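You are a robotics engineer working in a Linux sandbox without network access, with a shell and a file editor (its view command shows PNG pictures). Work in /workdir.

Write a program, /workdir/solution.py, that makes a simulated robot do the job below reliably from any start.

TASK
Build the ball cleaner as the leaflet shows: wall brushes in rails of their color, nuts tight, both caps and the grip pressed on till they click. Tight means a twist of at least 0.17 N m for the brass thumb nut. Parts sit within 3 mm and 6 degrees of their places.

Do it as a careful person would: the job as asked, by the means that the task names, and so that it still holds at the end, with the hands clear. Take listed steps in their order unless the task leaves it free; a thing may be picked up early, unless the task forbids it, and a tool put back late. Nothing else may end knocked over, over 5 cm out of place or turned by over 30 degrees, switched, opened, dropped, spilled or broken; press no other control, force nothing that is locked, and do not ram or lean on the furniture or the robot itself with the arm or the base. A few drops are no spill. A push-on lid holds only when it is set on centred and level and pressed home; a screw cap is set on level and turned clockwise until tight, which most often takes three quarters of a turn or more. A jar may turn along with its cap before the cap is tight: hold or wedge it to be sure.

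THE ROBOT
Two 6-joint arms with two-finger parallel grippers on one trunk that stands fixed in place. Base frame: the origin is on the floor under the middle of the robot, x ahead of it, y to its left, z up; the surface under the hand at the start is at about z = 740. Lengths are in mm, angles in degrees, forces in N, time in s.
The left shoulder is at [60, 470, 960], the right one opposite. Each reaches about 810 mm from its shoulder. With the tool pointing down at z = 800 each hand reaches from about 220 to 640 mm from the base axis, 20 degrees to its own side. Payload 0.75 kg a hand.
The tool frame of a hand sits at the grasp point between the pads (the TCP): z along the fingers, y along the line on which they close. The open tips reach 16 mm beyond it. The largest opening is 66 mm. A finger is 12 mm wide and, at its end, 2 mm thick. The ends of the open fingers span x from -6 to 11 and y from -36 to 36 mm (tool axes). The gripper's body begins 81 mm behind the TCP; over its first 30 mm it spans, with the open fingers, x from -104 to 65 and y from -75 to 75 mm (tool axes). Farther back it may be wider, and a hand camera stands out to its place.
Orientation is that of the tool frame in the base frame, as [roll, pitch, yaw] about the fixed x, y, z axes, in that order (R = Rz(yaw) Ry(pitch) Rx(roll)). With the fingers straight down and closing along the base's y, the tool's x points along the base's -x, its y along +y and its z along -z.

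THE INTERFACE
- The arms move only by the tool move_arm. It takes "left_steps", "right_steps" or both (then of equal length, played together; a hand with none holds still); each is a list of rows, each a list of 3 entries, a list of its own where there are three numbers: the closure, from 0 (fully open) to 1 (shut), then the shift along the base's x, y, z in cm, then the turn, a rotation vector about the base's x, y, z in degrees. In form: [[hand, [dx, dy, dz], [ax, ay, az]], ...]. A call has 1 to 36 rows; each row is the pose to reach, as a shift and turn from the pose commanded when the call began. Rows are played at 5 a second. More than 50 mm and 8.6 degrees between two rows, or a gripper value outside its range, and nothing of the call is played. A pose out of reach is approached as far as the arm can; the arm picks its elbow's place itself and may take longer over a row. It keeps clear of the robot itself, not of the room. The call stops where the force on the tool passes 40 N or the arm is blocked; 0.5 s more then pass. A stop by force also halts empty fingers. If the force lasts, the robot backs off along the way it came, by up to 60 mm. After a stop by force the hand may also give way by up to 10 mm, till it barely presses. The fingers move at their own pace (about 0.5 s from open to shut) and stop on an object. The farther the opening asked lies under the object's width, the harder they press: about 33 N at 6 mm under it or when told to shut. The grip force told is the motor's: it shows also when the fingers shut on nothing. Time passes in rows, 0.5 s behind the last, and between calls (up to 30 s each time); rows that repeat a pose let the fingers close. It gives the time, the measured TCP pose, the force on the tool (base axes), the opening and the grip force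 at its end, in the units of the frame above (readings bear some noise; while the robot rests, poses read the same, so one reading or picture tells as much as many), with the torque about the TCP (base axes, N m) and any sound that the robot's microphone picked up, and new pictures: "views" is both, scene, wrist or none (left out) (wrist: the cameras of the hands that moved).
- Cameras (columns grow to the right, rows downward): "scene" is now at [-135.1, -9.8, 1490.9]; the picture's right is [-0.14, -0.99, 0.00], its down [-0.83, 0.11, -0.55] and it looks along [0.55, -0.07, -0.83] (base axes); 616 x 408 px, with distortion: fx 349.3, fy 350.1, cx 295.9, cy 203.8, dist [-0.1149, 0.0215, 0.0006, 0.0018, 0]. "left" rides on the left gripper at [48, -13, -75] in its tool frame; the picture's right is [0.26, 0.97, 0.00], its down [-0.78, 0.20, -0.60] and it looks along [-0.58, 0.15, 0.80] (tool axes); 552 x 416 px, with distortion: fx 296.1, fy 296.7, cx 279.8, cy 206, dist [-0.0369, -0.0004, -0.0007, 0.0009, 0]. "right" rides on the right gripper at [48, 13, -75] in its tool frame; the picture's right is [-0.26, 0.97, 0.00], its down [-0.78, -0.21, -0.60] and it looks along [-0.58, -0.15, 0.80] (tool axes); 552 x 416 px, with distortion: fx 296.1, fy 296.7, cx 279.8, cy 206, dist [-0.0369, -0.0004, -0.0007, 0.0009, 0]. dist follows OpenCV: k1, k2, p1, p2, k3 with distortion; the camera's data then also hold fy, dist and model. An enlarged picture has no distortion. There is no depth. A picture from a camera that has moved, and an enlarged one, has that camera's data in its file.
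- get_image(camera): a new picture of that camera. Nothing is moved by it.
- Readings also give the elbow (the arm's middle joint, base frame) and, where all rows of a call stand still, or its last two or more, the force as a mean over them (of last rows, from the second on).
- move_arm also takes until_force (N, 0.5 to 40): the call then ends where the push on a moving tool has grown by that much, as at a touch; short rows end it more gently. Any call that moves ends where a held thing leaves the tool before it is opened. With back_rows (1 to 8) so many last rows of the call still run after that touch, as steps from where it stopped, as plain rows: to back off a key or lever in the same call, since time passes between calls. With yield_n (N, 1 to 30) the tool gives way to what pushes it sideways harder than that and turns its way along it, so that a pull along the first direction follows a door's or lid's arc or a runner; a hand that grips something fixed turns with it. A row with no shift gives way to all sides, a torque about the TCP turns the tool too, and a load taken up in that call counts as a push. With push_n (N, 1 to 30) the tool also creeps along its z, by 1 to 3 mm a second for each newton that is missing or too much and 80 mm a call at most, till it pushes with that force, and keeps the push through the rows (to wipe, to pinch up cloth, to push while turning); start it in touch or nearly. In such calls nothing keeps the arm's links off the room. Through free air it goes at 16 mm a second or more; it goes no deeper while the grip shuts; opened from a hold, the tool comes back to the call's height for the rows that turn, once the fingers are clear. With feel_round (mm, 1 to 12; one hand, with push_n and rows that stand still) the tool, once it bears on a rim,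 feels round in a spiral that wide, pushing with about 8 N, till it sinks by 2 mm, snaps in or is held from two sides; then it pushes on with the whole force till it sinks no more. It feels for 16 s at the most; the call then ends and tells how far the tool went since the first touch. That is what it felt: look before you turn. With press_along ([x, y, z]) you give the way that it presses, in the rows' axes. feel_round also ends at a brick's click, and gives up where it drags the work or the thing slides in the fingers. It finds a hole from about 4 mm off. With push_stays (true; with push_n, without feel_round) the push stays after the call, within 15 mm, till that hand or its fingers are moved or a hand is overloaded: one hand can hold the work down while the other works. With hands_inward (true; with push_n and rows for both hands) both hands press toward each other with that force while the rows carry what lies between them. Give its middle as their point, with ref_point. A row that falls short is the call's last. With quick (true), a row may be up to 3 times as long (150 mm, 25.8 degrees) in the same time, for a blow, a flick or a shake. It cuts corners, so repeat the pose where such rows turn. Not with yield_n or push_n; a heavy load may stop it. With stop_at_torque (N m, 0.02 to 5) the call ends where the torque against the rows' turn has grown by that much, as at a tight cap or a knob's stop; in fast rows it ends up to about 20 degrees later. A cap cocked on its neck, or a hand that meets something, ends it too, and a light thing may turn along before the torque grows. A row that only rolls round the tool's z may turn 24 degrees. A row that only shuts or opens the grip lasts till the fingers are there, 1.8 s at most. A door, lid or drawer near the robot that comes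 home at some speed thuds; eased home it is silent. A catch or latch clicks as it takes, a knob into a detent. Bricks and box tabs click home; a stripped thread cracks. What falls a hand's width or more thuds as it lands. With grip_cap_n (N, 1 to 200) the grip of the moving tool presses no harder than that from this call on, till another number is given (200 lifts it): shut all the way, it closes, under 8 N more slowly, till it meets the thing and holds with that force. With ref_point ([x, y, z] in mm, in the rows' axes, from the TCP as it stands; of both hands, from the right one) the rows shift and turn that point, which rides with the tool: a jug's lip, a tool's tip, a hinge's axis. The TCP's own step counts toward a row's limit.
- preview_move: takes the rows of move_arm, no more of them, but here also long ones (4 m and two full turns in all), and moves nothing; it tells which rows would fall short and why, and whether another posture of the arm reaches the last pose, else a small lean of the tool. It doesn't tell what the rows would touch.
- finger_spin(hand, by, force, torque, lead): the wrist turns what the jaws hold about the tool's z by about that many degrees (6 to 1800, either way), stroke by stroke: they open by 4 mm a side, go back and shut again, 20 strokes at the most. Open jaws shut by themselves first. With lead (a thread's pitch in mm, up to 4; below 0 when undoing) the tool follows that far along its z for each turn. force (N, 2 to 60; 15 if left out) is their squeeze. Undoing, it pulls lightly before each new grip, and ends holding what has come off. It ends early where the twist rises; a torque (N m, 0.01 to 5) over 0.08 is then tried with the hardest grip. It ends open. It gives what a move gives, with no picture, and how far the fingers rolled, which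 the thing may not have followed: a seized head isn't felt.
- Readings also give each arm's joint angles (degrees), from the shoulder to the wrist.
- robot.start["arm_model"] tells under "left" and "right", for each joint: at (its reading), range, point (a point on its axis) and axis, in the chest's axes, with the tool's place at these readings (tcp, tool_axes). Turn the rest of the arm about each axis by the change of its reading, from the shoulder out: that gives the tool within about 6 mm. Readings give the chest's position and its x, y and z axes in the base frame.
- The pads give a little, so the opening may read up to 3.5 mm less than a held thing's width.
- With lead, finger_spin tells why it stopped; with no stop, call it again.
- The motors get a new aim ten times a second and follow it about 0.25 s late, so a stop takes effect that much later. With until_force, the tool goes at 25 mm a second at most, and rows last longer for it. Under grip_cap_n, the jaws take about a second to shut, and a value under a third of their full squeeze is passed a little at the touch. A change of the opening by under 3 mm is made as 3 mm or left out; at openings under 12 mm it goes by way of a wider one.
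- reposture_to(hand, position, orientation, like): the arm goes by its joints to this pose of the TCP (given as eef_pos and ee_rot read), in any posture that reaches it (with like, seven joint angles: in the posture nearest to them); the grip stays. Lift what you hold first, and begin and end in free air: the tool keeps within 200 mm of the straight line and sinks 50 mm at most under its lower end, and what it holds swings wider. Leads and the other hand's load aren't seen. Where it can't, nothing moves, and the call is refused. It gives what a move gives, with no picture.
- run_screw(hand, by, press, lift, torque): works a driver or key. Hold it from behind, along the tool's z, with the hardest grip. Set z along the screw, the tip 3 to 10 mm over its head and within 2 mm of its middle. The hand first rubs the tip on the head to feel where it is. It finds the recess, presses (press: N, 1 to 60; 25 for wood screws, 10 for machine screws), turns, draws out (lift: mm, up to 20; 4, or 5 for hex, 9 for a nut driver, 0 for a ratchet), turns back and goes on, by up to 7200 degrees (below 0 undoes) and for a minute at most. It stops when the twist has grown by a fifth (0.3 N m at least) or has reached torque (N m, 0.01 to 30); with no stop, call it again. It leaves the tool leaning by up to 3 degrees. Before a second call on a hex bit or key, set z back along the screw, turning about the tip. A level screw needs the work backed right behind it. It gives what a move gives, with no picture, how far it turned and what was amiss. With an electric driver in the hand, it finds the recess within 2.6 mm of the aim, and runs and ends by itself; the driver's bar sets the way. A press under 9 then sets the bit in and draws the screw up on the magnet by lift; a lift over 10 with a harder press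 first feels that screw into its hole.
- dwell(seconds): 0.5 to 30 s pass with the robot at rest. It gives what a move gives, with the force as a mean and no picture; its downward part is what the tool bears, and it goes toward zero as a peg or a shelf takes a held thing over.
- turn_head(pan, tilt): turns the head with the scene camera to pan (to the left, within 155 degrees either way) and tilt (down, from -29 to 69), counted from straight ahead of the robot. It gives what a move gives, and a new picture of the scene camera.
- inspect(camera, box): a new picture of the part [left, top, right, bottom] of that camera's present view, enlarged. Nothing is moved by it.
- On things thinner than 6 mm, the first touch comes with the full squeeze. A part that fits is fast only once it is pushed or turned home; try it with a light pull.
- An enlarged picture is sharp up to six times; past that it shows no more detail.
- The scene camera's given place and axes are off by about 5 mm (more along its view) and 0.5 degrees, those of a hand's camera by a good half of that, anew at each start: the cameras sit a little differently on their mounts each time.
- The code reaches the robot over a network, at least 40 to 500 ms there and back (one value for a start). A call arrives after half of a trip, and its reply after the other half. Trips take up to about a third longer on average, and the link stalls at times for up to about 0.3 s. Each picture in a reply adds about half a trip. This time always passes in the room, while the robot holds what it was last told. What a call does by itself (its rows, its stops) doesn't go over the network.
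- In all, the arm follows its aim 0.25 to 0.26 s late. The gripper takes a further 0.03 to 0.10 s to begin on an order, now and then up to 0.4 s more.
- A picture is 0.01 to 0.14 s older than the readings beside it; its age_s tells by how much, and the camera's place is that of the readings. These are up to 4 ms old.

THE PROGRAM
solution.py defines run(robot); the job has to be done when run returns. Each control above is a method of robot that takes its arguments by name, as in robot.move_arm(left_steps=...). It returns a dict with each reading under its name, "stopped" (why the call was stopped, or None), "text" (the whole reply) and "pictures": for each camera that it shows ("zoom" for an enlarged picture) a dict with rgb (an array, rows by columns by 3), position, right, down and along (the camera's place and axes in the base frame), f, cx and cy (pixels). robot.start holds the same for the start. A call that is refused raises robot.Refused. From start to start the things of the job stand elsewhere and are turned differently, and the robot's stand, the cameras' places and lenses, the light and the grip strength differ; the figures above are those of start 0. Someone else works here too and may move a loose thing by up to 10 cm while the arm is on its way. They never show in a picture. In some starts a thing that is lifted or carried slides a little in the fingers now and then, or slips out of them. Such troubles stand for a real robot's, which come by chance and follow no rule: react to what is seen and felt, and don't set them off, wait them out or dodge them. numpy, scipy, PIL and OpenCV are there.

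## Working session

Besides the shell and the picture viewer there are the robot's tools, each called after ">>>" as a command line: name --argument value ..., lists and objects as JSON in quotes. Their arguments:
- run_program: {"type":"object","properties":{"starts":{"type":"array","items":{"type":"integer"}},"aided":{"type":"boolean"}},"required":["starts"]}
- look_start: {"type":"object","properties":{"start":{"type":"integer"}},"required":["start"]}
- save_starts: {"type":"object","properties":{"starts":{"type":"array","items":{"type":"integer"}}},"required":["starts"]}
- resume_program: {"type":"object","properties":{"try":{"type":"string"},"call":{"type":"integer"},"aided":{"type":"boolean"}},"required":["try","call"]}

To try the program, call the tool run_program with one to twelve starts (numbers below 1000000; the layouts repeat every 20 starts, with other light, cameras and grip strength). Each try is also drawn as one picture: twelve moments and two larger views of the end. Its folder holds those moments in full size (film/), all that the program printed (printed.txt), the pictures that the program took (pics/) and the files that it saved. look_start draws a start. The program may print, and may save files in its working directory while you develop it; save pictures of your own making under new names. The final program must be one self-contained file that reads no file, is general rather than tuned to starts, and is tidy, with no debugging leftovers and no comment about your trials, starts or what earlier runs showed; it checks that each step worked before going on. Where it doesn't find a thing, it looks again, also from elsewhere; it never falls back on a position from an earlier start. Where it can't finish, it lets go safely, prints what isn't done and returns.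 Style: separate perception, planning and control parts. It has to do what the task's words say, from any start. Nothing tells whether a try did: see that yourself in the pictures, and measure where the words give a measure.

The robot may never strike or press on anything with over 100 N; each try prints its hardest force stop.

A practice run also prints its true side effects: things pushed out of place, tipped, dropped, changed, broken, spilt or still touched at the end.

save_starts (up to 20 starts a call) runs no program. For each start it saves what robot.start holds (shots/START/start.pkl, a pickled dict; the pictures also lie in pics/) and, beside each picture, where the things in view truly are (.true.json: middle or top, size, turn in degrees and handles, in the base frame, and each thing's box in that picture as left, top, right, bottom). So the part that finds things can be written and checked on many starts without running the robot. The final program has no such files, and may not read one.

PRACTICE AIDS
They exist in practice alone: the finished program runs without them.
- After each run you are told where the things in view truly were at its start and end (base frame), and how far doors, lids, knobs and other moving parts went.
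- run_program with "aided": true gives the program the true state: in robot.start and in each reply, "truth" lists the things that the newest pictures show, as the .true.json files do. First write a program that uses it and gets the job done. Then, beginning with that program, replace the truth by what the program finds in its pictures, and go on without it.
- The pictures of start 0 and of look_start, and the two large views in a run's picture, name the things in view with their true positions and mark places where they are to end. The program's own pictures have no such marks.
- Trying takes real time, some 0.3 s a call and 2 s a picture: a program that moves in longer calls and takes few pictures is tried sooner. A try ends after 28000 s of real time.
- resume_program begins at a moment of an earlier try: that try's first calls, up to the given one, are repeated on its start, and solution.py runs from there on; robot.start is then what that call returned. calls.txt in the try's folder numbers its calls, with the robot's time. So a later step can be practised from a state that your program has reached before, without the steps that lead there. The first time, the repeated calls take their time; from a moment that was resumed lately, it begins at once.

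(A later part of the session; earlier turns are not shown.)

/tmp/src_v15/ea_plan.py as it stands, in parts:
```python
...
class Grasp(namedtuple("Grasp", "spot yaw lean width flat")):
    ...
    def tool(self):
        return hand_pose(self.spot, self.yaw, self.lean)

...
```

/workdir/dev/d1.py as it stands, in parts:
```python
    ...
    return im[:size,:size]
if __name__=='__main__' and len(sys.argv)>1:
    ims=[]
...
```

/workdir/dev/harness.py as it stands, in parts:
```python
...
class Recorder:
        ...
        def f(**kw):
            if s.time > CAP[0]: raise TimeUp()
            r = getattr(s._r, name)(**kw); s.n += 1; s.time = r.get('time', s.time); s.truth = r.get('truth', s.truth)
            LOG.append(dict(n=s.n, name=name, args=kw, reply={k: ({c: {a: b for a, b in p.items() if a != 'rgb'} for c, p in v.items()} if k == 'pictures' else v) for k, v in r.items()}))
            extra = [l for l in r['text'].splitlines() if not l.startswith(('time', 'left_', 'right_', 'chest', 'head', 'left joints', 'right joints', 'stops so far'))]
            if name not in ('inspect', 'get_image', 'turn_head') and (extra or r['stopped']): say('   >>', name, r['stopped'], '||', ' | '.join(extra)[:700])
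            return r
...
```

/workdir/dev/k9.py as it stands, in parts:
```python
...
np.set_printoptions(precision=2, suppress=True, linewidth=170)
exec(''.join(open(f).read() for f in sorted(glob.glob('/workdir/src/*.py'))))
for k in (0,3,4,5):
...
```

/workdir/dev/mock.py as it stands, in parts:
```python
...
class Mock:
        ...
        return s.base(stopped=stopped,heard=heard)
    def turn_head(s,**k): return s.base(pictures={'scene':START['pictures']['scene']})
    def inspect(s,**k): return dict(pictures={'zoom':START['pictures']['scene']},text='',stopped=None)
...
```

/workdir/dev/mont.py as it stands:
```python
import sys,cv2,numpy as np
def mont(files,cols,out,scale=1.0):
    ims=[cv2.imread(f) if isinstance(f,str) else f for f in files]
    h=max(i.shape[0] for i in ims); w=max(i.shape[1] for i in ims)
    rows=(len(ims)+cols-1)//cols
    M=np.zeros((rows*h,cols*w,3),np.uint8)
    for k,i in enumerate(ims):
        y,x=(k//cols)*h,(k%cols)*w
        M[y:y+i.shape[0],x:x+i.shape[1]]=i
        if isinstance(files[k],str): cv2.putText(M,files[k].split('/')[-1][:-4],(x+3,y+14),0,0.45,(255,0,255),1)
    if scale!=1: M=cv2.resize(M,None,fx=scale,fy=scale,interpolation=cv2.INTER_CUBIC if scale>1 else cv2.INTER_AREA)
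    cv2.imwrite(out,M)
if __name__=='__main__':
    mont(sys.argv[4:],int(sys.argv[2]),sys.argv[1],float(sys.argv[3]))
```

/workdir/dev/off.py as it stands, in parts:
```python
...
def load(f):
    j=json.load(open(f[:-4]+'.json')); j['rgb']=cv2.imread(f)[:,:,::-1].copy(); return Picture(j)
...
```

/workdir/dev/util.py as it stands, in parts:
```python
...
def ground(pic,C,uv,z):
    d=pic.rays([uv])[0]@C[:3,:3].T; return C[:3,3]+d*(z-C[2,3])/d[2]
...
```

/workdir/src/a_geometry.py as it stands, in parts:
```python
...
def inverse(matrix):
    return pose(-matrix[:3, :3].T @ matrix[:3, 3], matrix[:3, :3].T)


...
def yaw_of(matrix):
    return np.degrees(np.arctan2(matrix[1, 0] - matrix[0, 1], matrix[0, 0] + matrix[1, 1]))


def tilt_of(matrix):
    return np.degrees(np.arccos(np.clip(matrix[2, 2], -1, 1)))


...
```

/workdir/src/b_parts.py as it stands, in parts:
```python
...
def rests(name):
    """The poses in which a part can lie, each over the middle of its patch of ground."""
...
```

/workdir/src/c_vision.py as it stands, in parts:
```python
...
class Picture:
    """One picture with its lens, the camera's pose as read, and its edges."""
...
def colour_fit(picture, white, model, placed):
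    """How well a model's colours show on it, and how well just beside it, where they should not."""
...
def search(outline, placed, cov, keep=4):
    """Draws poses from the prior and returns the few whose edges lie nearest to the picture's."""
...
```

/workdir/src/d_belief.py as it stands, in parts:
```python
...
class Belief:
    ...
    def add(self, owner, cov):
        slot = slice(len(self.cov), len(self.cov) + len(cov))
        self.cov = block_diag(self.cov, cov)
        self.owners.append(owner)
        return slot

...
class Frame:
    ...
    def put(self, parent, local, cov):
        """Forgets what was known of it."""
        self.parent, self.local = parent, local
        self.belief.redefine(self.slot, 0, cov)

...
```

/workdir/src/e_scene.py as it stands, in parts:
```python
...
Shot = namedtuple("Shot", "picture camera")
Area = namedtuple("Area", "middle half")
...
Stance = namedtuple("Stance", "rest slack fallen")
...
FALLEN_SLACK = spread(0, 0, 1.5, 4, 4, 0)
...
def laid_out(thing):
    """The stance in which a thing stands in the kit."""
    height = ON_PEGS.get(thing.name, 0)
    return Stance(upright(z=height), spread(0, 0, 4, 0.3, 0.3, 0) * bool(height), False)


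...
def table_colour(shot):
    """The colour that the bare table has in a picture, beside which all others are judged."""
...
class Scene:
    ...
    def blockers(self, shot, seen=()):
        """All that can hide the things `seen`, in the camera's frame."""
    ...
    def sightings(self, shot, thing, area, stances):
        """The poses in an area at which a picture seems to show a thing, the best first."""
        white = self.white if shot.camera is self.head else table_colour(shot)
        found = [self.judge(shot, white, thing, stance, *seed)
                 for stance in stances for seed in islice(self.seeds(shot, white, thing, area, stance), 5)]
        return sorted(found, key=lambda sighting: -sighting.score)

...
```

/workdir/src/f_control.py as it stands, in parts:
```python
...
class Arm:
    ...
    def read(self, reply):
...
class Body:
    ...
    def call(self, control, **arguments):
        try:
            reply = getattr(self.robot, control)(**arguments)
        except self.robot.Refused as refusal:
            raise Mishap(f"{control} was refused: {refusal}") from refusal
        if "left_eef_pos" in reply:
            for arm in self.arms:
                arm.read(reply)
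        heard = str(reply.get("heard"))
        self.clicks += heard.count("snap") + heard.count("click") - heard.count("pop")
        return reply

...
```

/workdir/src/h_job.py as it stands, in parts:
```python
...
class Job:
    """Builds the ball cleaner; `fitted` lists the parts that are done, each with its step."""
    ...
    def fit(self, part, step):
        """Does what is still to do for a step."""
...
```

```bash
cd /workdir && ls runs/021_start11/pics | sed -n '1,3p'; ls runs/021_start11/pics | wc -l; grep -n "^ *57[0-4]\|^ *64[2-6]" runs/021_start11/calls.txt | cut -c1-150; cat src/c_vision.py
```

```text
000_left.json
000_left.png
000_right.json
450
570:570 939.3 s inspect
571:571 939.6 s inspect
572:572 943.7 s inspect
573:573 946.1 s inspect
574:574 948.6 s inspect
642:642 1159.1 s inspect
643:643 1165.5 s inspect
644:644 1167.9 s inspect
645:645 1170.4 s inspect
646:646 1172.9 s inspect
# =============================================================================
# Perception: fitting the models to pictures
# =============================================================================

Fit = namedtuple("Fit", "pose cov share count")


class Picture:
    """One picture with its lens, the camera's pose as read, and its edges."""

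    def __init__(self, data):
        self.rgb = np.asarray(data["rgb"])
        self.focal = np.array([data["f"], data.get("fy") or data["f"]])
        self.centre = np.array([data["cx"], data["cy"]])
        self.dist = np.zeros(5) if data.get("dist") is None else np.asarray(data["dist"], float)
        axes = np.column_stack([data["right"], data["down"], data["along"]])
        self.read = pose(data["position"], Rotation.from_matrix(axes).as_matrix())
        self.size = np.array(self.rgb.shape[1::-1])
        self.smooth = cv2.GaussianBlur(self.rgb.astype(np.float32), (0, 0), 0.7)
        tones = 40 * np.log(self.smooth + 40)
        slopes = [cv2.Sobel(tones, cv2.CV_32F, *axis, scale=0.125) for axis in ((1, 0), (0, 1))]
        self.tensor = [(slopes[a] * slopes[b]).sum(2) for a, b in ((0, 0), (0, 1), (1, 1))]
        self.grain = max(0.25, float(np.sqrt(np.percentile((self.tensor[0] + self.tensor[2])[::3, ::3], 50))))
        self._likeness = {}

    def project(self, points):
        x, y = (points[:, :2] / np.maximum(points[:, 2:], 1)).T
        k1, k2, p1, p2, _ = self.dist
        r2 = np.minimum(x * x + y * y, 3.0)
        gain = 1 + r2 * (k1 + r2 * k2)
        bent = np.c_[x * gain + 2 * p1 * x * y + p2 * (r2 + 2 * x * x),
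                     y * gain + 2 * p2 * x * y + p1 * (r2 + 2 * y * y)]
        return bent * self.focal + self.centre

    def shows(self, points, margin=3):
        pixels = self.project(points)
        return (points[:, 2] > 20) & np.all((pixels > margin) & (pixels < self.size - 1 - margin), axis=1)

    @cached_property
    def gaps(self):
        """For eight edge directions, each pixel's distance from the nearest such edge."""
        xx, xy, yy = (cv2.GaussianBlur(part, (0, 0), 0.8) for part in self.tensor)
        strength = np.sqrt(np.hypot(xx - yy, 2 * xy))
        angle = 0.5 * np.arctan2(2 * xy, xx - yy)
        slopes = [(100 * strength * f(angle)).astype(np.int16) for f in (np.cos, np.sin)]
        limit = 100 * (0.5 + 1.5 * self.grain)
        edges = cv2.Canny(*slopes, 0.7 * limit, limit, L2gradient=True) > 0
        marks = [edges & (np.abs(wrap(np.degrees(angle) - 22.5 * k, 180)) < 20) for k in range(8)]
        return np.stack([cv2.distanceTransform((~mark).astype(np.uint8), cv2.DIST_L2, 3) for mark in marks])

    def indices(self, points):
        """Rows and columns of the pixels in which points of any array shape lie."""
        pixels = np.clip(self.project(points.reshape(-1, 3)) + 0.5, 0, self.size - 1).astype(int)
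        return pixels[:, 1].reshape(points.shape[:-1]), pixels[:, 0].reshape(points.shape[:-1])

    def likeness(self, name, white):
        """How much each pixel looks like a colour, from 0 to 1."""
        if name not in self._likeness:
            colour, balanced = COLOURS[name], (self.smooth + 1) / white.astype(np.float32)
            brightness = balanced.mean(2)
            off = np.square(balanced / brightness[..., None] - np.float32(colour.tint)).sum(2) / colour.slack ** 2
            beyond = (brightness - np.clip(brightness, colour.dark, colour.bright)) / 0.07
            self._likeness[name] = np.exp(-off ** 2 - beyond ** 2)
        return self._likeness[name]

    def colour_share(self, points, colours, white):
        """How well points, along the last axis of an array, show their colours."""
        rows, columns = self.indices(points)
        return np.mean([self.likeness(name, white)[rows[..., i], columns[..., i]]
                        for i, name in enumerate(colours)], axis=0)

    def edges_across(self, pixels, normals, reach):
        """Offsets and weights of the five strongest edges on a line across each pixel."""
        steps = np.arange(-reach - 2, reach + 3, dtype=np.float32)
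        tones = 0
        for side in (-1.5, 0, 1.5):
            origins = pixels + side * normals[:, ::-1] * (1, -1)
            xs, ys = ((origins[:, k, None] + normals[:, k, None] * steps).astype(np.float32) for k in (0, 1))
            tones = tones + cv2.remap(self.smooth, xs, ys, cv2.INTER_LINEAR, borderMode=cv2.BORDER_REPLICATE)
        tones = tones * 40 / (tones.mean(1, keepdims=True) + 120)
        slope = np.linalg.norm(tones[:, 2:] - tones[:, :-2], axis=2) / 2
        before, here, after = slope[:, :-2], slope[:, 1:-1], slope[:, 2:]
        peaks = np.where((here > before) & (here >= after), here, 0)
        offsets = steps[2:-2] + 0.5 * (before - after) / np.minimum(before - 2 * here + after, -1e-6)
        best = np.argsort(-peaks, axis=1)[:, :5]
        peaks = np.maximum(np.take_along_axis(peaks, best, 1) - self.grain, 0) ** 2
        weights = peaks / (peaks + (0.4 + self.grain) ** 2) * (peaks / (peaks[:, :1] + 1e-9)) ** 0.15
        return np.where(peaks > 0, np.take_along_axis(offsets, best, 1), 99), weights


class Outline:
    """The edge points of a rigid group of models that a camera sees.

    `members` are (model, pose in the group) and `blockers` are (model, pose in the camera's frame).
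    """

    def __init__(self, picture, members, placed, blockers=(), limit=700):
        self.picture = picture
        eye = inverse(placed)[:3, 3]
        found = []
        for model, where in members:
            points, tangents, beside = model.edges(apply(inverse(where), eye))
            found.append((apply(where, points), tangents @ where[:3, :3].T, apply(where, beside)))
        points, tangents, beside = (np.vstack(column) for column in zip(*found))
        seen = np.flatnonzero(picture.shows(apply(placed, points)))
        seen = seen[thinned(len(seen), 2 * limit)]
        hiding = [member for member in members if isinstance(member[0], Model)]
        for model, where in hiding + [(model, inverse(placed) @ at) for model, at in blockers]:
            if len(seen):
                local = inverse(where)
                seen = seen[~model.hides(apply(local, beside[seen]), apply(local, eye))]
        seen = seen[thinned(len(seen), limit)]
        self.points, self.tangents = points[seen], tangents[seen]

    def __len__(self):
        return len(self.points)

    def view(self, placed):
        """Pixels, edge normals, and the pixels' motion for each unit of twist."""
        spots = apply(placed, self.points)
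        pixels = self.picture.project(spots)
        by_shift = np.stack([self.picture.project(spots + 0.01 * axis) - pixels
                             for axis in placed[:3, :3].T], axis=2) / 0.01
        by_turn = np.radians(np.cross(self.points[:, None], by_shift))
        runs = np.einsum("nij,nj->ni", by_shift, self.tangents)
        normals = runs[:, ::-1] * (1, -1) / (np.linalg.norm(runs, axis=1, keepdims=True) + 1e-9)
        return pixels, normals, np.concatenate([by_shift, by_turn], axis=2)


def thinned(count, limit):
    """Indices of at most `limit` of `count` things, spread over all of them."""
    return np.sort(np.random.default_rng(0).permutation(count)[:limit])


def sector(normals):
    return np.round(np.degrees(np.arctan2(normals[:, 1], normals[:, 0])) / 22.5).astype(int) % 8


def sweep(picture, white, model, rest, turns, spots, step):
    """Tries a resting model at many spots and turns of its ground, all in the camera's frame.

    Returns the likely poses of the ground, the best first.
    """
    middle, tried = spots.mean(0), []
    slack = 1.5 + step * picture.focal[0] / middle[2]
    for rotation in turns:
        ground = pose(middle, rotation)
        points, colours = model.surface(inverse(ground @ rest)[:3, 3], 40)
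        points = apply(rest, points) @ rotation.T
        rough = picture.colour_share(spots[:, None] + points[:8], colours[:8], white)
        likely = spots[np.argsort(-rough)[:max(60, len(spots) // 12)]]
        outline = Outline(picture, [(model, rest)], ground, limit=90)
        if len(outline):
            pixels = picture.indices(likely[:, None] + outline.points @ rotation.T)
            gaps = picture.gaps[(sector(outline.view(ground)[1]), *pixels)]
            scores = picture.colour_share(likely[:, None] + points, colours, white) \
                + np.maximum(1 - gaps / slack, 0).mean(1)
            tried += [(scores[i], pose(likely[i], rotation)) for i in np.argsort(-scores)[:30]]
    return [ground for score, ground in sorted(tried, key=lambda entry: -entry[0]) if score > 0.6]


def colour_fit(picture, white, model, placed):
    """How well a model's colours show on it, and how well just beside it, where they should not."""
    eye = inverse(placed)[:3, 3]
    points, colours = model.surface(eye, 240)
    steps = np.cross(points - eye, np.random.default_rng(0).standard_normal(points.shape))
    beside = points + 6 * steps / np.linalg.norm(steps, axis=1, keepdims=True)
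    free = np.flatnonzero(~model.trace(np.tile(eye, (len(points), 1)), 2 * beside - eye).any(1))
    return (picture.colour_share(apply(placed, points), colours, white),
            picture.colour_share(apply(placed, beside[free]), [colours[i] for i in free], white) if len(free) else 0)


def search(outline, placed, cov, keep=4):
    """Draws poses from the prior and returns the few whose edges lie nearest to the picture's."""
    picture, random = outline.picture, np.random.default_rng(0)
    pixels, normals, motion = (part[thinned(len(outline), 200)] for part in outline.view(placed))
    root = np.linalg.cholesky(cov)
    motion = (motion @ root).astype(np.float32)
    scatter = np.sqrt(np.square(motion).sum((1, 2)).mean())
    direction = sector(normals)

    def cost(draws, slack):
        spots = pixels[:, :, None] + motion @ draws.T.astype(np.float32) + 0.5
        xs, ys = (np.clip(spots[:, k].astype(int), 0, picture.size[k] - 1) for k in (0, 1))
        gaps = np.minimum(picture.gaps[direction[:, None], ys, xs] / slack, 1)
        return gaps.mean(0) + 0.004 * np.square(draws).sum(1)

    def distinct(draws, costs, count, apart):
        order = np.argsort(costs)[:400]
        draws, shifts = draws[order], motion[::10] @ draws[order].T
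        free, chosen = np.ones(len(draws), bool), []
        while free.any() and len(chosen) < count:
            chosen.append(np.argmax(free))
            free &= np.sqrt(np.square(shifts - shifts[..., chosen[-1], None]).sum(1).mean(0)) > apart
        return draws[chosen]

    draws = 1.3 * random.standard_normal((2500, 6))
    draws[0] = 0
    slack = max(3.0, 0.35 * scatter)
    seeds = distinct(draws, cost(draws, slack), 10, 0.7 * slack)
    stiffness = np.einsum("nij,nik->jk", motion, motion) / len(motion)
    while True:
        step = np.linalg.cholesky(np.linalg.inv(stiffness / (0.3 * slack) ** 2 + 4 * np.eye(6)))
        slack = max(2.5, 0.75 * slack)
        draws = seeds[:, None] + random.standard_normal((len(seeds), 80, 6)) @ step.T
        draws[:, 0] = seeds
        costs = cost(draws.reshape(-1, 6), slack).reshape(len(seeds), -1)
        seeds = draws[np.arange(len(seeds)), costs.argmin(1)]
        if slack == 2.5:
            return [root @ seed for seed in distinct(seeds, costs.min(1), keep, 2.0)]


def refine(outline, prior, cov, twist, windows=(2.5, 1.8, 1.2, 0.9)):
    """Pulls the outline onto the nearest edges; returns the twist, its information and the support."""
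    stiffness = np.linalg.inv(cov)
    for window in windows:
        pixels, normals, motion = outline.view(prior @ twist_pose(twist))
        offsets, strengths = outline.picture.edges_across(pixels, normals, int(3 * window) + 1)
        rows = np.einsum("ni,nij->nj", normals, motion)
        worth = min(1.0, 60 / len(outline)) / 0.6 ** 2
        change = np.zeros(6)
        for _ in range(4):
            nearness = strengths * np.exp(-0.5 * np.square((offsets - (rows @ change)[:, None]) / window))
            weights = worth * nearness / (nearness.sum(1, keepdims=True) + 0.15)
            information = rows.T @ (rows * weights.sum(1, keepdims=True))
            pull = rows.T @ (weights * offsets).sum(1)
            change = np.linalg.solve(information + stiffness, pull - stiffness @ twist)
        twist = twist + change
    return twist, information, float(nearness.max(1).mean())


def fit(picture, members, prior, cov, blockers=()):
    """The pose of a group of models in the camera's frame, from a prior with its covariance.

    The result's share tells how much of the outline lies on edges of the picture.
    """
    outline = Outline(picture, members, prior, blockers)
    if len(outline) < 12:
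        return Fit(prior, cov, 0.0, len(outline))
    stiffness = np.linalg.inv(cov)
    tries = [refine(outline, prior, cov, seed) for seed in [np.zeros(6)] + search(outline, prior, cov)]
    twist = max(tries, key=lambda found: found[2] - 0.004 * found[0] @ stiffness @ found[0])[0]
    outline = Outline(picture, members, prior @ twist_pose(twist), blockers)
    if len(outline) < 12:
        return Fit(prior, cov, 0.0, len(outline))
    twist, information, share = refine(outline, prior, cov, twist, (1.8, 1.2, 0.9, 0.9))
    return Fit(prior @ twist_pose(twist), np.linalg.inv(information + stiffness), share, len(outline))
```

```bash
cd /workdir && python3 - <<'EOF'
import pickle,os
L=pickle.load(open('runs/021_start11/log.pkl','rb'))['log']
for l in L[569:601]+L[640:646]: print(l['n'],l['name'],l['args'] if l['name']=='inspect' else '',[ (k,list(p.keys())) for k,p in l['reply'].get('pictures',{}).items()][:0])
fs=sorted(os.listdir('runs/021_start11/pics'))
print(len(fs),fs[-160::2])
EOF
```

```text
570 inspect {'camera': 'scene', 'box': [114, 169, 252, 260]} []
571 inspect {'camera': 'scene', 'box': [321, 194, 467, 291]} []
572 inspect {'camera': 'scene', 'box': [349, 199, 453, 267]} []
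573 inspect {'camera': 'scene', 'box': [388, 220, 496, 292]} []
574 inspect {'camera': 'scene', 'box': [339, 193, 442, 261]} []
575 inspect {'camera': 'scene', 'box': [191, 228, 408, 372]} []
576 inspect {'camera': 'scene', 'box': [295, 270, 417, 350]} []
577 inspect {'camera': 'scene', 'box': [213, 288, 338, 371]} []
578 inspect {'camera': 'scene', 'box': [213, 275, 336, 356]} []
579 inspect {'camera': 'scene', 'box': [27, 227, 244, 371]} []
580 inspect {'camera': 'scene', 'box': [18, 293, 141, 375]} []
581 inspect {'camera': 'scene', 'box': [0, 280, 120, 359]} []
582 inspect {'camera': 'scene', 'box': [2, 281, 123, 361]} []
583 inspect {'camera': 'scene', 'box': [355, 225, 578, 373]} []
584 inspect {'camera': 'scene', 'box': [449, 298, 576, 382]} []
585 inspect {'camera': 'scene', 'box': [489, 301, 616, 385]} []
586 inspect {'camera': 'scene', 'box': [485, 306, 613, 391]} []
587 inspect {'camera': 'scene', 'box': [213, 151, 386, 265]} []
588 inspect {'camera': 'scene', 'box': [195, 140, 283, 198]} []
589 inspect {'camera': 'scene', 'box': [304, 141, 392, 199]} []
590 inspect {'camera': 'scene', 'box': [223, 138, 311, 196]} []
591 inspect {'camera': 'scene', 'box': [78, 150, 254, 266]} []
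592 inspect {'camera': 'scene', 'box': [194, 140, 282, 198]} []
593 inspect {'camera': 'scene', 'box': [189, 148, 277, 206]} []
594 inspect {'camera': 'scene', 'box': [181, 139, 269, 197]} []
595 inspect {'camera': 'scene', 'box': [345, 148, 525, 267]} []
596 inspect {'camera': 'scene', 'box': [349, 199, 453, 267]} []
597 inspect {'camera': 'scene', 'box': [308, 139, 396, 197]} []
598 inspect {'camera': 'scene', 'box': [339, 194, 442, 261]} []
599 move_arm  []
600 get_image  []
601 move_arm  []
641 inspect {'camera': 'scene', 'box': [245, 75, 339, 137]} []
642 inspect {'camera': 'scene', 'box': [406, 120, 609, 254]} []
643 inspect {'camera': 'scene', 'box': [407, 165, 525, 243]} []
644 inspect {'camera': 'scene', 'box': [382, 97, 482, 163]} []
645 inspect {'camera': 'scene', 'box': [398, 158, 515, 235]} []
646 inspect {'camera': 'scene', 'box': [270, 167, 473, 301]} []
450 ['599_zoom.json', '600_zoom.json', '601_zoom.json', '602_zoom.json', '603_zoom.json', '605_right.json', '609_right.json', '613_right.json', '616_scene.json', '617_zoom.json', '618_zoom.json', '619_zoom.json', '620_zoom.json', '621_zoom.json', '622_zoom.json', '623_zoom.json', '624_zoom.json', '625_zoom.json', '626_zoom.json', '627_zoom.json', '628_zoom.json', '629_zoom.json', '630_zoom.json', '631_zoom.json', '632_zoom.json', '633_zoom.json', '634_zoom.json', '635_zoom.json', '636_zoom.json', '638_zoom.json', '639_zoom.json', '640_zoom.json', '641_zoom.json', '642_zoom.json', '643_zoom.json', '644_zoom.json', '645_zoom.json', '646_zoom.json', '647_zoom.json', '648_zoom.json', '650_right.json', '652_right.json', '655_right.json', '657_left.json', '659_right.json', '661_right.json', '663_left.json', '665_scene.json', '666_zoom.json', '667_zoom.json', '668_zoom.json', '669_zoom.json', '670_zoom.json', '671_zoom.json',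 '672_zoom.json', '673_zoom.json', '674_zoom.json', '675_zoom.json', '676_zoom.json', '677_zoom.json', '678_zoom.json', '679_zoom.json', '680_zoom.json', '681_zoom.json', '682_zoom.json', '683_zoom.json', '684_zoom.json', '685_zoom.json', '686_zoom.json', '688_zoom.json', '689_zoom.json', '690_zoom.json', '691_zoom.json', '692_zoom.json', '693_zoom.json', '694_zoom.json', '695_zoom.json', '696_zoom.json', '697_zoom.json', '698_zoom.json']
```

```bash
cd /workdir && cat > dev/pm.py <<'EOF'
# maps calls of a run to its picture files
import pickle,glob,json,re
def picmap(d):
    L=pickle.load(open(d+'/log.pkl','rb'))['log']
    fs=sorted(glob.glob(d+'/pics/*.png'),key=lambda f:int(re.search(r'/(\d+)_',f[f.rindex('/'):])[1])); fs=[f for f in fs if '/000_' not in f]
    calls=[l for l in L if l['reply'].get('pictures')]
    assert len(fs)==len(calls),(len(fs),len(calls))
    return {l['n']:(f,l) for f,l in zip(fs,calls)}
EOF
python3 - <<'EOF'
exec(open('/workdir/dev/pm.py').read())
M=picmap('/workdir/runs/021_start11')
import os
os.system('python3 dev/mont.py /tmp/m.png 2 1 '+' '.join(M[n][0] for n in (572,600,610,644)))
EOF
```

```text
(no output)
```

View /tmp/m.png

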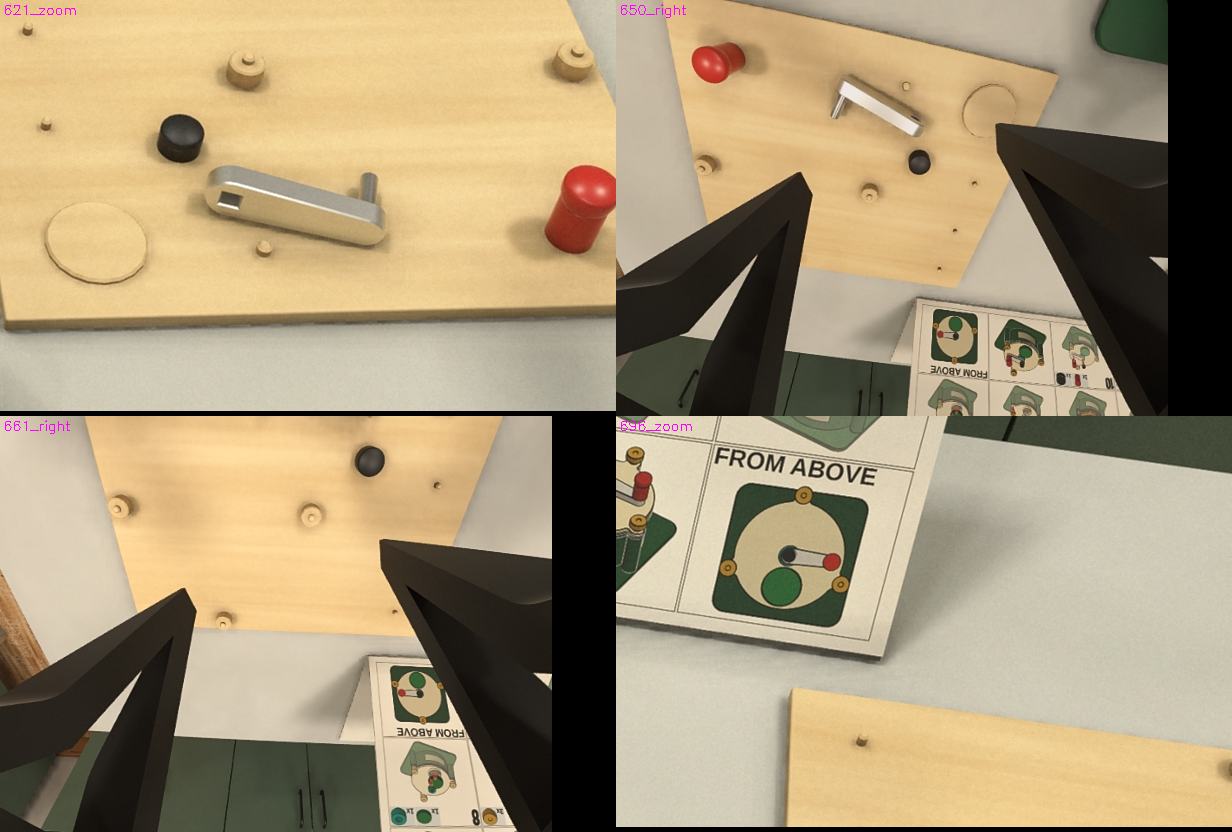

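```bash
cd /workdir && cat > dev/h1.py <<'EOF'
# replays the hunts of a run offline: python3 dev/h1.py RUN_DIR [name]
import sys,glob,json,re,types
exec(''.join(open(f).read() for f in sorted(glob.glob('/workdir/src/*.py'))))
exec(open('/workdir/dev/pm.py').read())
from PIL import Image
np.set_printoptions(precision=2,suppress=True,linewidth=170)
def load(d):
    D=pickle.load(open(d+'/log.pkl','rb')); M=picmap(d); return D,M
def picture(M,n):
    f,l=M[n]; data=dict(list(l['reply']['pictures'].values())[0]); data['rgb']=np.array(Image.open(f).convert('RGB')); return Picture(data)
def scene_at(D,M,n,lost):
    start=dict(D['start']); start['pictures']={s:dict(json.load(open(glob.glob(M[min(M)][0].rsplit('/',1)[0]+f'/000_{s}.json')[0])),rgb=np.zeros((416,552,3),np.uint8)) for s in('left','right')}
    robot=types.SimpleNamespace(start=start); job=Job(robot); sc=job.scene
    reply=[l['reply'] for l in D['log'] if l['n']<=n and 'left_eef_pos' in l['reply']][-1]
    for a in job.body.arms: a.read(reply)
    fits=[f for f in D['fits'] if f['n']<=n and f['share']>0.45]
    head=[f for f in fits if f['cam']=='scene'][-1]['campose']
    nh=max(l['n'] for l in D['log'] if l['n']<=n and l['name']=='turn_head')
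    sc.overview=picture(M,nh); sc.neck.put(None,head,np.eye(6)*.01); sc.white=table_colour(Shot(sc.overview,sc.head))
    for t in sc.kit:
        if t.name==lost: continue
        for f in fits[::-1]:
            if f['name']==t.name and not any(o.parent and o.name==t.name and (np.linalg.norm((o.pose-f['world'])[:3,3])<(40 if t.name!='board' else 200)) for o in sc.kit):
                t.put(sc.table,inverse(sc.table.pose)@f['world'],np.eye(6)); break
    return job
if __name__=='__main__':
    d=sys.argv[1]; name=sys.argv[2]; D,M=load(d)
    _cf=colour_fit; _fit=fit; info={}
    for arg in sys.argv[3:]:
        n,x,y=map(int,arg.split(','))
        job=scene_at(D,M,n,name); sc=job.scene; thing=[t for t in sc.kit if t.name==name][0]
        l=M[n][1]; cam=sc.head
        if l['name']=='get_image':
            arm=[a for a in job.body.arms if a.side==l['args']['camera']][0]; cam=arm.camera
            cp=[f for f in D['fits'] if f['n']==n][-1]['campose']; cam.local=inverse(arm.tool.pose)@cp
        shot=Shot(picture(M,n),cam)
        stances=[laid_out(thing)]+[Stance(r,FALLEN_SLACK,True) for r in rests(name)]
        white=sc.white if cam is sc.head else table_colour(shot)
        for s in sc.sightings(shot,thing,Area(np.array([x,y]),(15,15) if cam is sc.head else (110,110)),stances)[:3]:
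            g=inverse(cam.pose)@s.ground; i,b=colour_fit(shot.picture,white,thing.model,g@s.stance.rest)
            f=fit(shot.picture,[(thing.model,s.stance.rest)],g,np.eye(6)*.01,sc.blockers(shot))
            print(n,f'{s.score:.2f} share {f.share:.2f} n {f.count} in {i:.2f} beside {b:.2f}',s.ground[:3,3].round(),round(yaw_of(s.ground)),round(tilt_of(s.stance.rest)))
EOF
python3 dev/h1.py runs/021_start11 crank 552,471,-283 553,471,-283 572,490,-274 600,471,-252 576,275,-125 577,202,47 578,225,49 604,434,-34 631,213,-315 632,240,-330 644,766,-165 2>&1 | tail -40
```

```text
552 1.13 share 0.75 n 215 in 0.79 beside 0.20 [ 470. -283.  749.] -2 0
552 0.78 share 0.48 n 215 in 0.72 beside 0.27 [ 470. -284.  746.] -179 0
552 -0.12 share 0.46 n 195 in 0.77 beside 0.10 [ 480. -282.  748.] -3 90
553 1.14 share 0.75 n 215 in 0.80 beside 0.17 [ 470. -283.  749.] -2 0
553 1.07 share 0.72 n 216 in 0.81 beside 0.29 [ 473. -284.  747.] -3 0
553 1.04 share 0.60 n 194 in 0.79 beside 0.07 [ 478. -290.  748.] -22 90
572 -0.03 share 0.79 n 196 in 0.34 beside 0.06 [ 489. -274.  747.] -15 90
572 -0.19 share 0.64 n 215 in 0.38 beside 0.11 [ 467. -268.  747.] -16 90
572 -0.26 share 0.52 n 218 in 0.43 beside 0.04 [ 483. -274.  748.] -27 0
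600 0.02 share 0.51 n 93 in 0.77 beside 0.32 [ 435. -344.  747.] -178 90
600 -0.20 share 0.55 n 69 in 0.74 beside 0.37 [ 436. -368.  748.] 2 90
600 -0.42 share 0.47 n 92 in 0.63 beside 0.49 [ 417. -340.  741.] 179 0
576 -0.38 share 0.36 n 118 in 0.68 beside 0.40 [ 261. -123.  747.] 96 90
576 -0.45 share 0.23 n 199 in 0.84 beside 0.36 [ 278. -145.  740.] -88 0
576 -0.49 share 0.29 n 120 in 0.70 beside 0.39 [ 263. -123.  747.] -83 90
577 0.92 share 0.72 n 111 in 0.94 beside 0.73 [214.  48. 748.] -85 90
577 0.85 share 0.75 n 71 in 0.92 beside 0.87 [189.  46. 740.] -85 90
577 0.84 share 0.72 n 44 in 0.87 beside 0.81 [202.  53. 741.] 176 0
578 0.77 share 0.63 n 68 in 0.90 beside 0.80 [211.  72. 741.] -1 90
578 0.75 share 0.59 n 109 in 0.92 beside 0.76 [219.  48. 748.] 95 90
578 0.67 share 0.49 n 54 in 0.95 beside 0.76 [210.  48. 748.] -85 90
604 0.94 share 0.63 n 115 in 0.94 beside 0.51 [385. -55. 748.] -175 90
604 0.83 share 0.52 n 153 in 0.94 beside 0.50 [409. -52. 741.] -175 90
604 -0.04 share 0.65 n 122 in 0.98 beside 0.57 [386. -69. 748.] 5 90
631 0.77 share 0.71 n 170 in 0.96 beside 0.61 [ 213. -317.  740.] -180 90
631 0.75 share 0.71 n 174 in 0.93 beside 0.62 [ 213. -321.  740.] 0 90
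631 -0.39 share 0.59 n 200 in 0.99 beside 0.72 [ 239. -302.  740.] 0 90
632 0.86 share 0.60 n 196 in 0.92 beside 0.58 [ 239. -341.  740.] 180 90
632 0.86 share 0.59 n 200 in 0.93 beside 0.57 [ 240. -342.  739.] 1 90
632 0.85 share 0.59 n 200 in 0.94 beside 0.60 [ 240. -339.  740.] 0 90
644 -0.27 share 0.78 n 121 in 0.20 beside 0.47 [ 770. -156.  738.] -98 90
644 -0.43 share 0.69 n 201 in 0.15 beside 0.50 [ 780. -181.  741.] 82 90
644 -0.45 share 0.67 n 206 in 0.13 beside 0.51 [ 777. -156.  738.] 82 90
```

```bash
cd /workdir && grep -B2 -A1 "HUNT crank" runs/01[5-9]_start*/say.txt | grep -E "SIGHT|HUNT|TRUE" | cut -c1-220 | head -30; grep -c "DEV DROP" runs/017_start*/say.txt | tr '\n' ' '; cat dev/y1.py
```

```text
runs/017_start11/say.txt-[121 198.7]   SIGHT crank 1.21 [ 470. -274.  750.] y4 t0 | 1.21 [ 470. -245.  749.] y3 t0 | 1.21 [ 471. -274.  749.] y3 t0 | 1.18 [ 470. -245.  748.] y3 t0
runs/017_start11/say.txt:[121 198.7]   HUNT crank [ 443. -185.] True [ 468.4 -244.2  750.5] tilt 1 10s
runs/017_start11/say.txt-[121 198.7]     TRUE {'name': 'crank arm', 'centre': [463.0, -284.0, 767.0], 'size': [83.0, 24.0, 36.0], 'yaw': -88.0, 'tilt': 0, 'foot_top_z': [749.0, 785.0]}
runs/017_start0/say.txt:0 runs/017_start1/say.txt:0 runs/017_start10/say.txt:5 runs/017_start11/say.txt:4 runs/017_start2/say.txt:0 runs/017_start3/say.txt:0 runs/017_start4/say.txt:0 runs/017_start5/say.txt:0 runs/017_start6/say.txt:0 runs/017_start7/say.txt:0 runs/017_start8/say.txt:3 runs/017_start9/say.txt:3 K = [0]; N = [0]
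_prove = Skills.prove
def prove(self, arm):
    r = _prove(self, arm); N[0] += r
    if r and (K[0], N[0]) in ((0, 1), (1, 1), (0, 2), (2, 2)):
        say('  TORQUE TEST')
        cap = {(0, 1): 14, (1, 1): 200, (0, 2): 200, (2, 2): 22}[K[0], N[0]]
        for i in range(12):
            rep = self.body.call('move_arm', **{f'{arm.side}_steps': arm.rows([arm.aim + np.eye(6)[5] * (0.3 if i < 8 else 2)] * 3)}, grip_cap_n=cap); arm.aim = arm.aim + np.eye(6)[5] * (0.3 if i < 8 else 2)
            say('   more', 'T', arm.torque, 'J7', arm.joints[5].round(2), 'aim', arm.aim[5].round(2), 'sq', arm.squeeze, rep.get('heard'))
        self.scene.hand_shot(arm); say_truth(self.scene, 'nut', 'tub')
    return r
Skills.prove = prove
def main(robot):
    k = K[0] = layout(robot); job = Job(robot); say('layout', k); CAP[0] = 580
    job.prepare()
    A = ['seal ring', 'lid', 'nut', 'nut', 'port cap', 'nut']; B = ['floor brush', 'rotor', 'seal ring', 'lid', 'bushing', 'crank', 'grip', 'shaft cap']
    todo = A if k < 4 else B if k < 8 else {8: ['red wall brush', 'blue wall brush'] * 2 + ['rotor'], 9: ['seal ring', 'lid', 'nut', 'nut', 'nut'],
        10: ['floor brush', 'seal ring', 'lid', 'port cap', 'bushing'], 11: ['floor brush', 'rotor', 'crank', 'grip', 'shaft cap']}[k]
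    DROPS.update({8: {'red wall brush': [0.3], 'blue wall brush': [0.45], 'rotor': [0.4]}, 9: {'nut': [0.25, 0.4, 0.5]},
        10: {'floor brush': [0.4], 'seal ring': [0.3], 'lid': [0.35], 'port cap': [0.3], 'bushing': [0.4]}, 11: {'rotor': [0.3], 'crank': [0.3], 'grip': [0.35], 'shaft cap': [0.3]}}.get(k, {}))
    if k == 9: Skills.screw = lambda *a: True
    for step in steps(*todo):
        try: job.do(step)
        except Halt as h:
            say('GIVEN UP', h); job.wind_up()
    if 4 <= k < 8: job.check()
    finish(job)
TRIES = 5
```

```bash
cd /workdir && cat > dev/n6.py <<'EOF'
# things on the boards whose place changed although no TCP came near them since they were last listed
import sys,glob,pickle,numpy as np
for d in sorted(sum((glob.glob(f'/workdir/runs/{r}_start*') for r in sys.argv[1:]),[])):
    try: D=pickle.load(open(d+'/log.pkl','rb')); L=D['log']
    except Exception: continue
    first={}
    for x in D['start'].get('truth') or []: first.setdefault(x['name'],[]).append(np.array(x['centre']))
    touched=[]; told=set()
    for l in L:
        r=l['reply']
        touched+=[np.array(r[s+'_eef_pos']) for s in('left','right') if s+'_eef_pos' in r]
        for x in r.get('truth') or []:
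            n=x['name']; p=np.array(x['centre'])
            if n not in first: first[n]=[p]; continue
            ds=[np.linalg.norm(p-q) for q in first[n]]
            if min(ds)>17 and n not in told:
                near=min(np.linalg.norm(np.array(touched)-q,axis=1).min() for q in first[n]) if touched else 999
                if near>(90 if 'tub' in n or 'ring' in n else 60): print(d[-11:],l['n'],n,first[n][int(np.argmin(ds))],'->',p,'near',round(near)); told.add(n)
EOF
python3 dev/n6.py 020 021 | head -40
```

```text
(no output)
```

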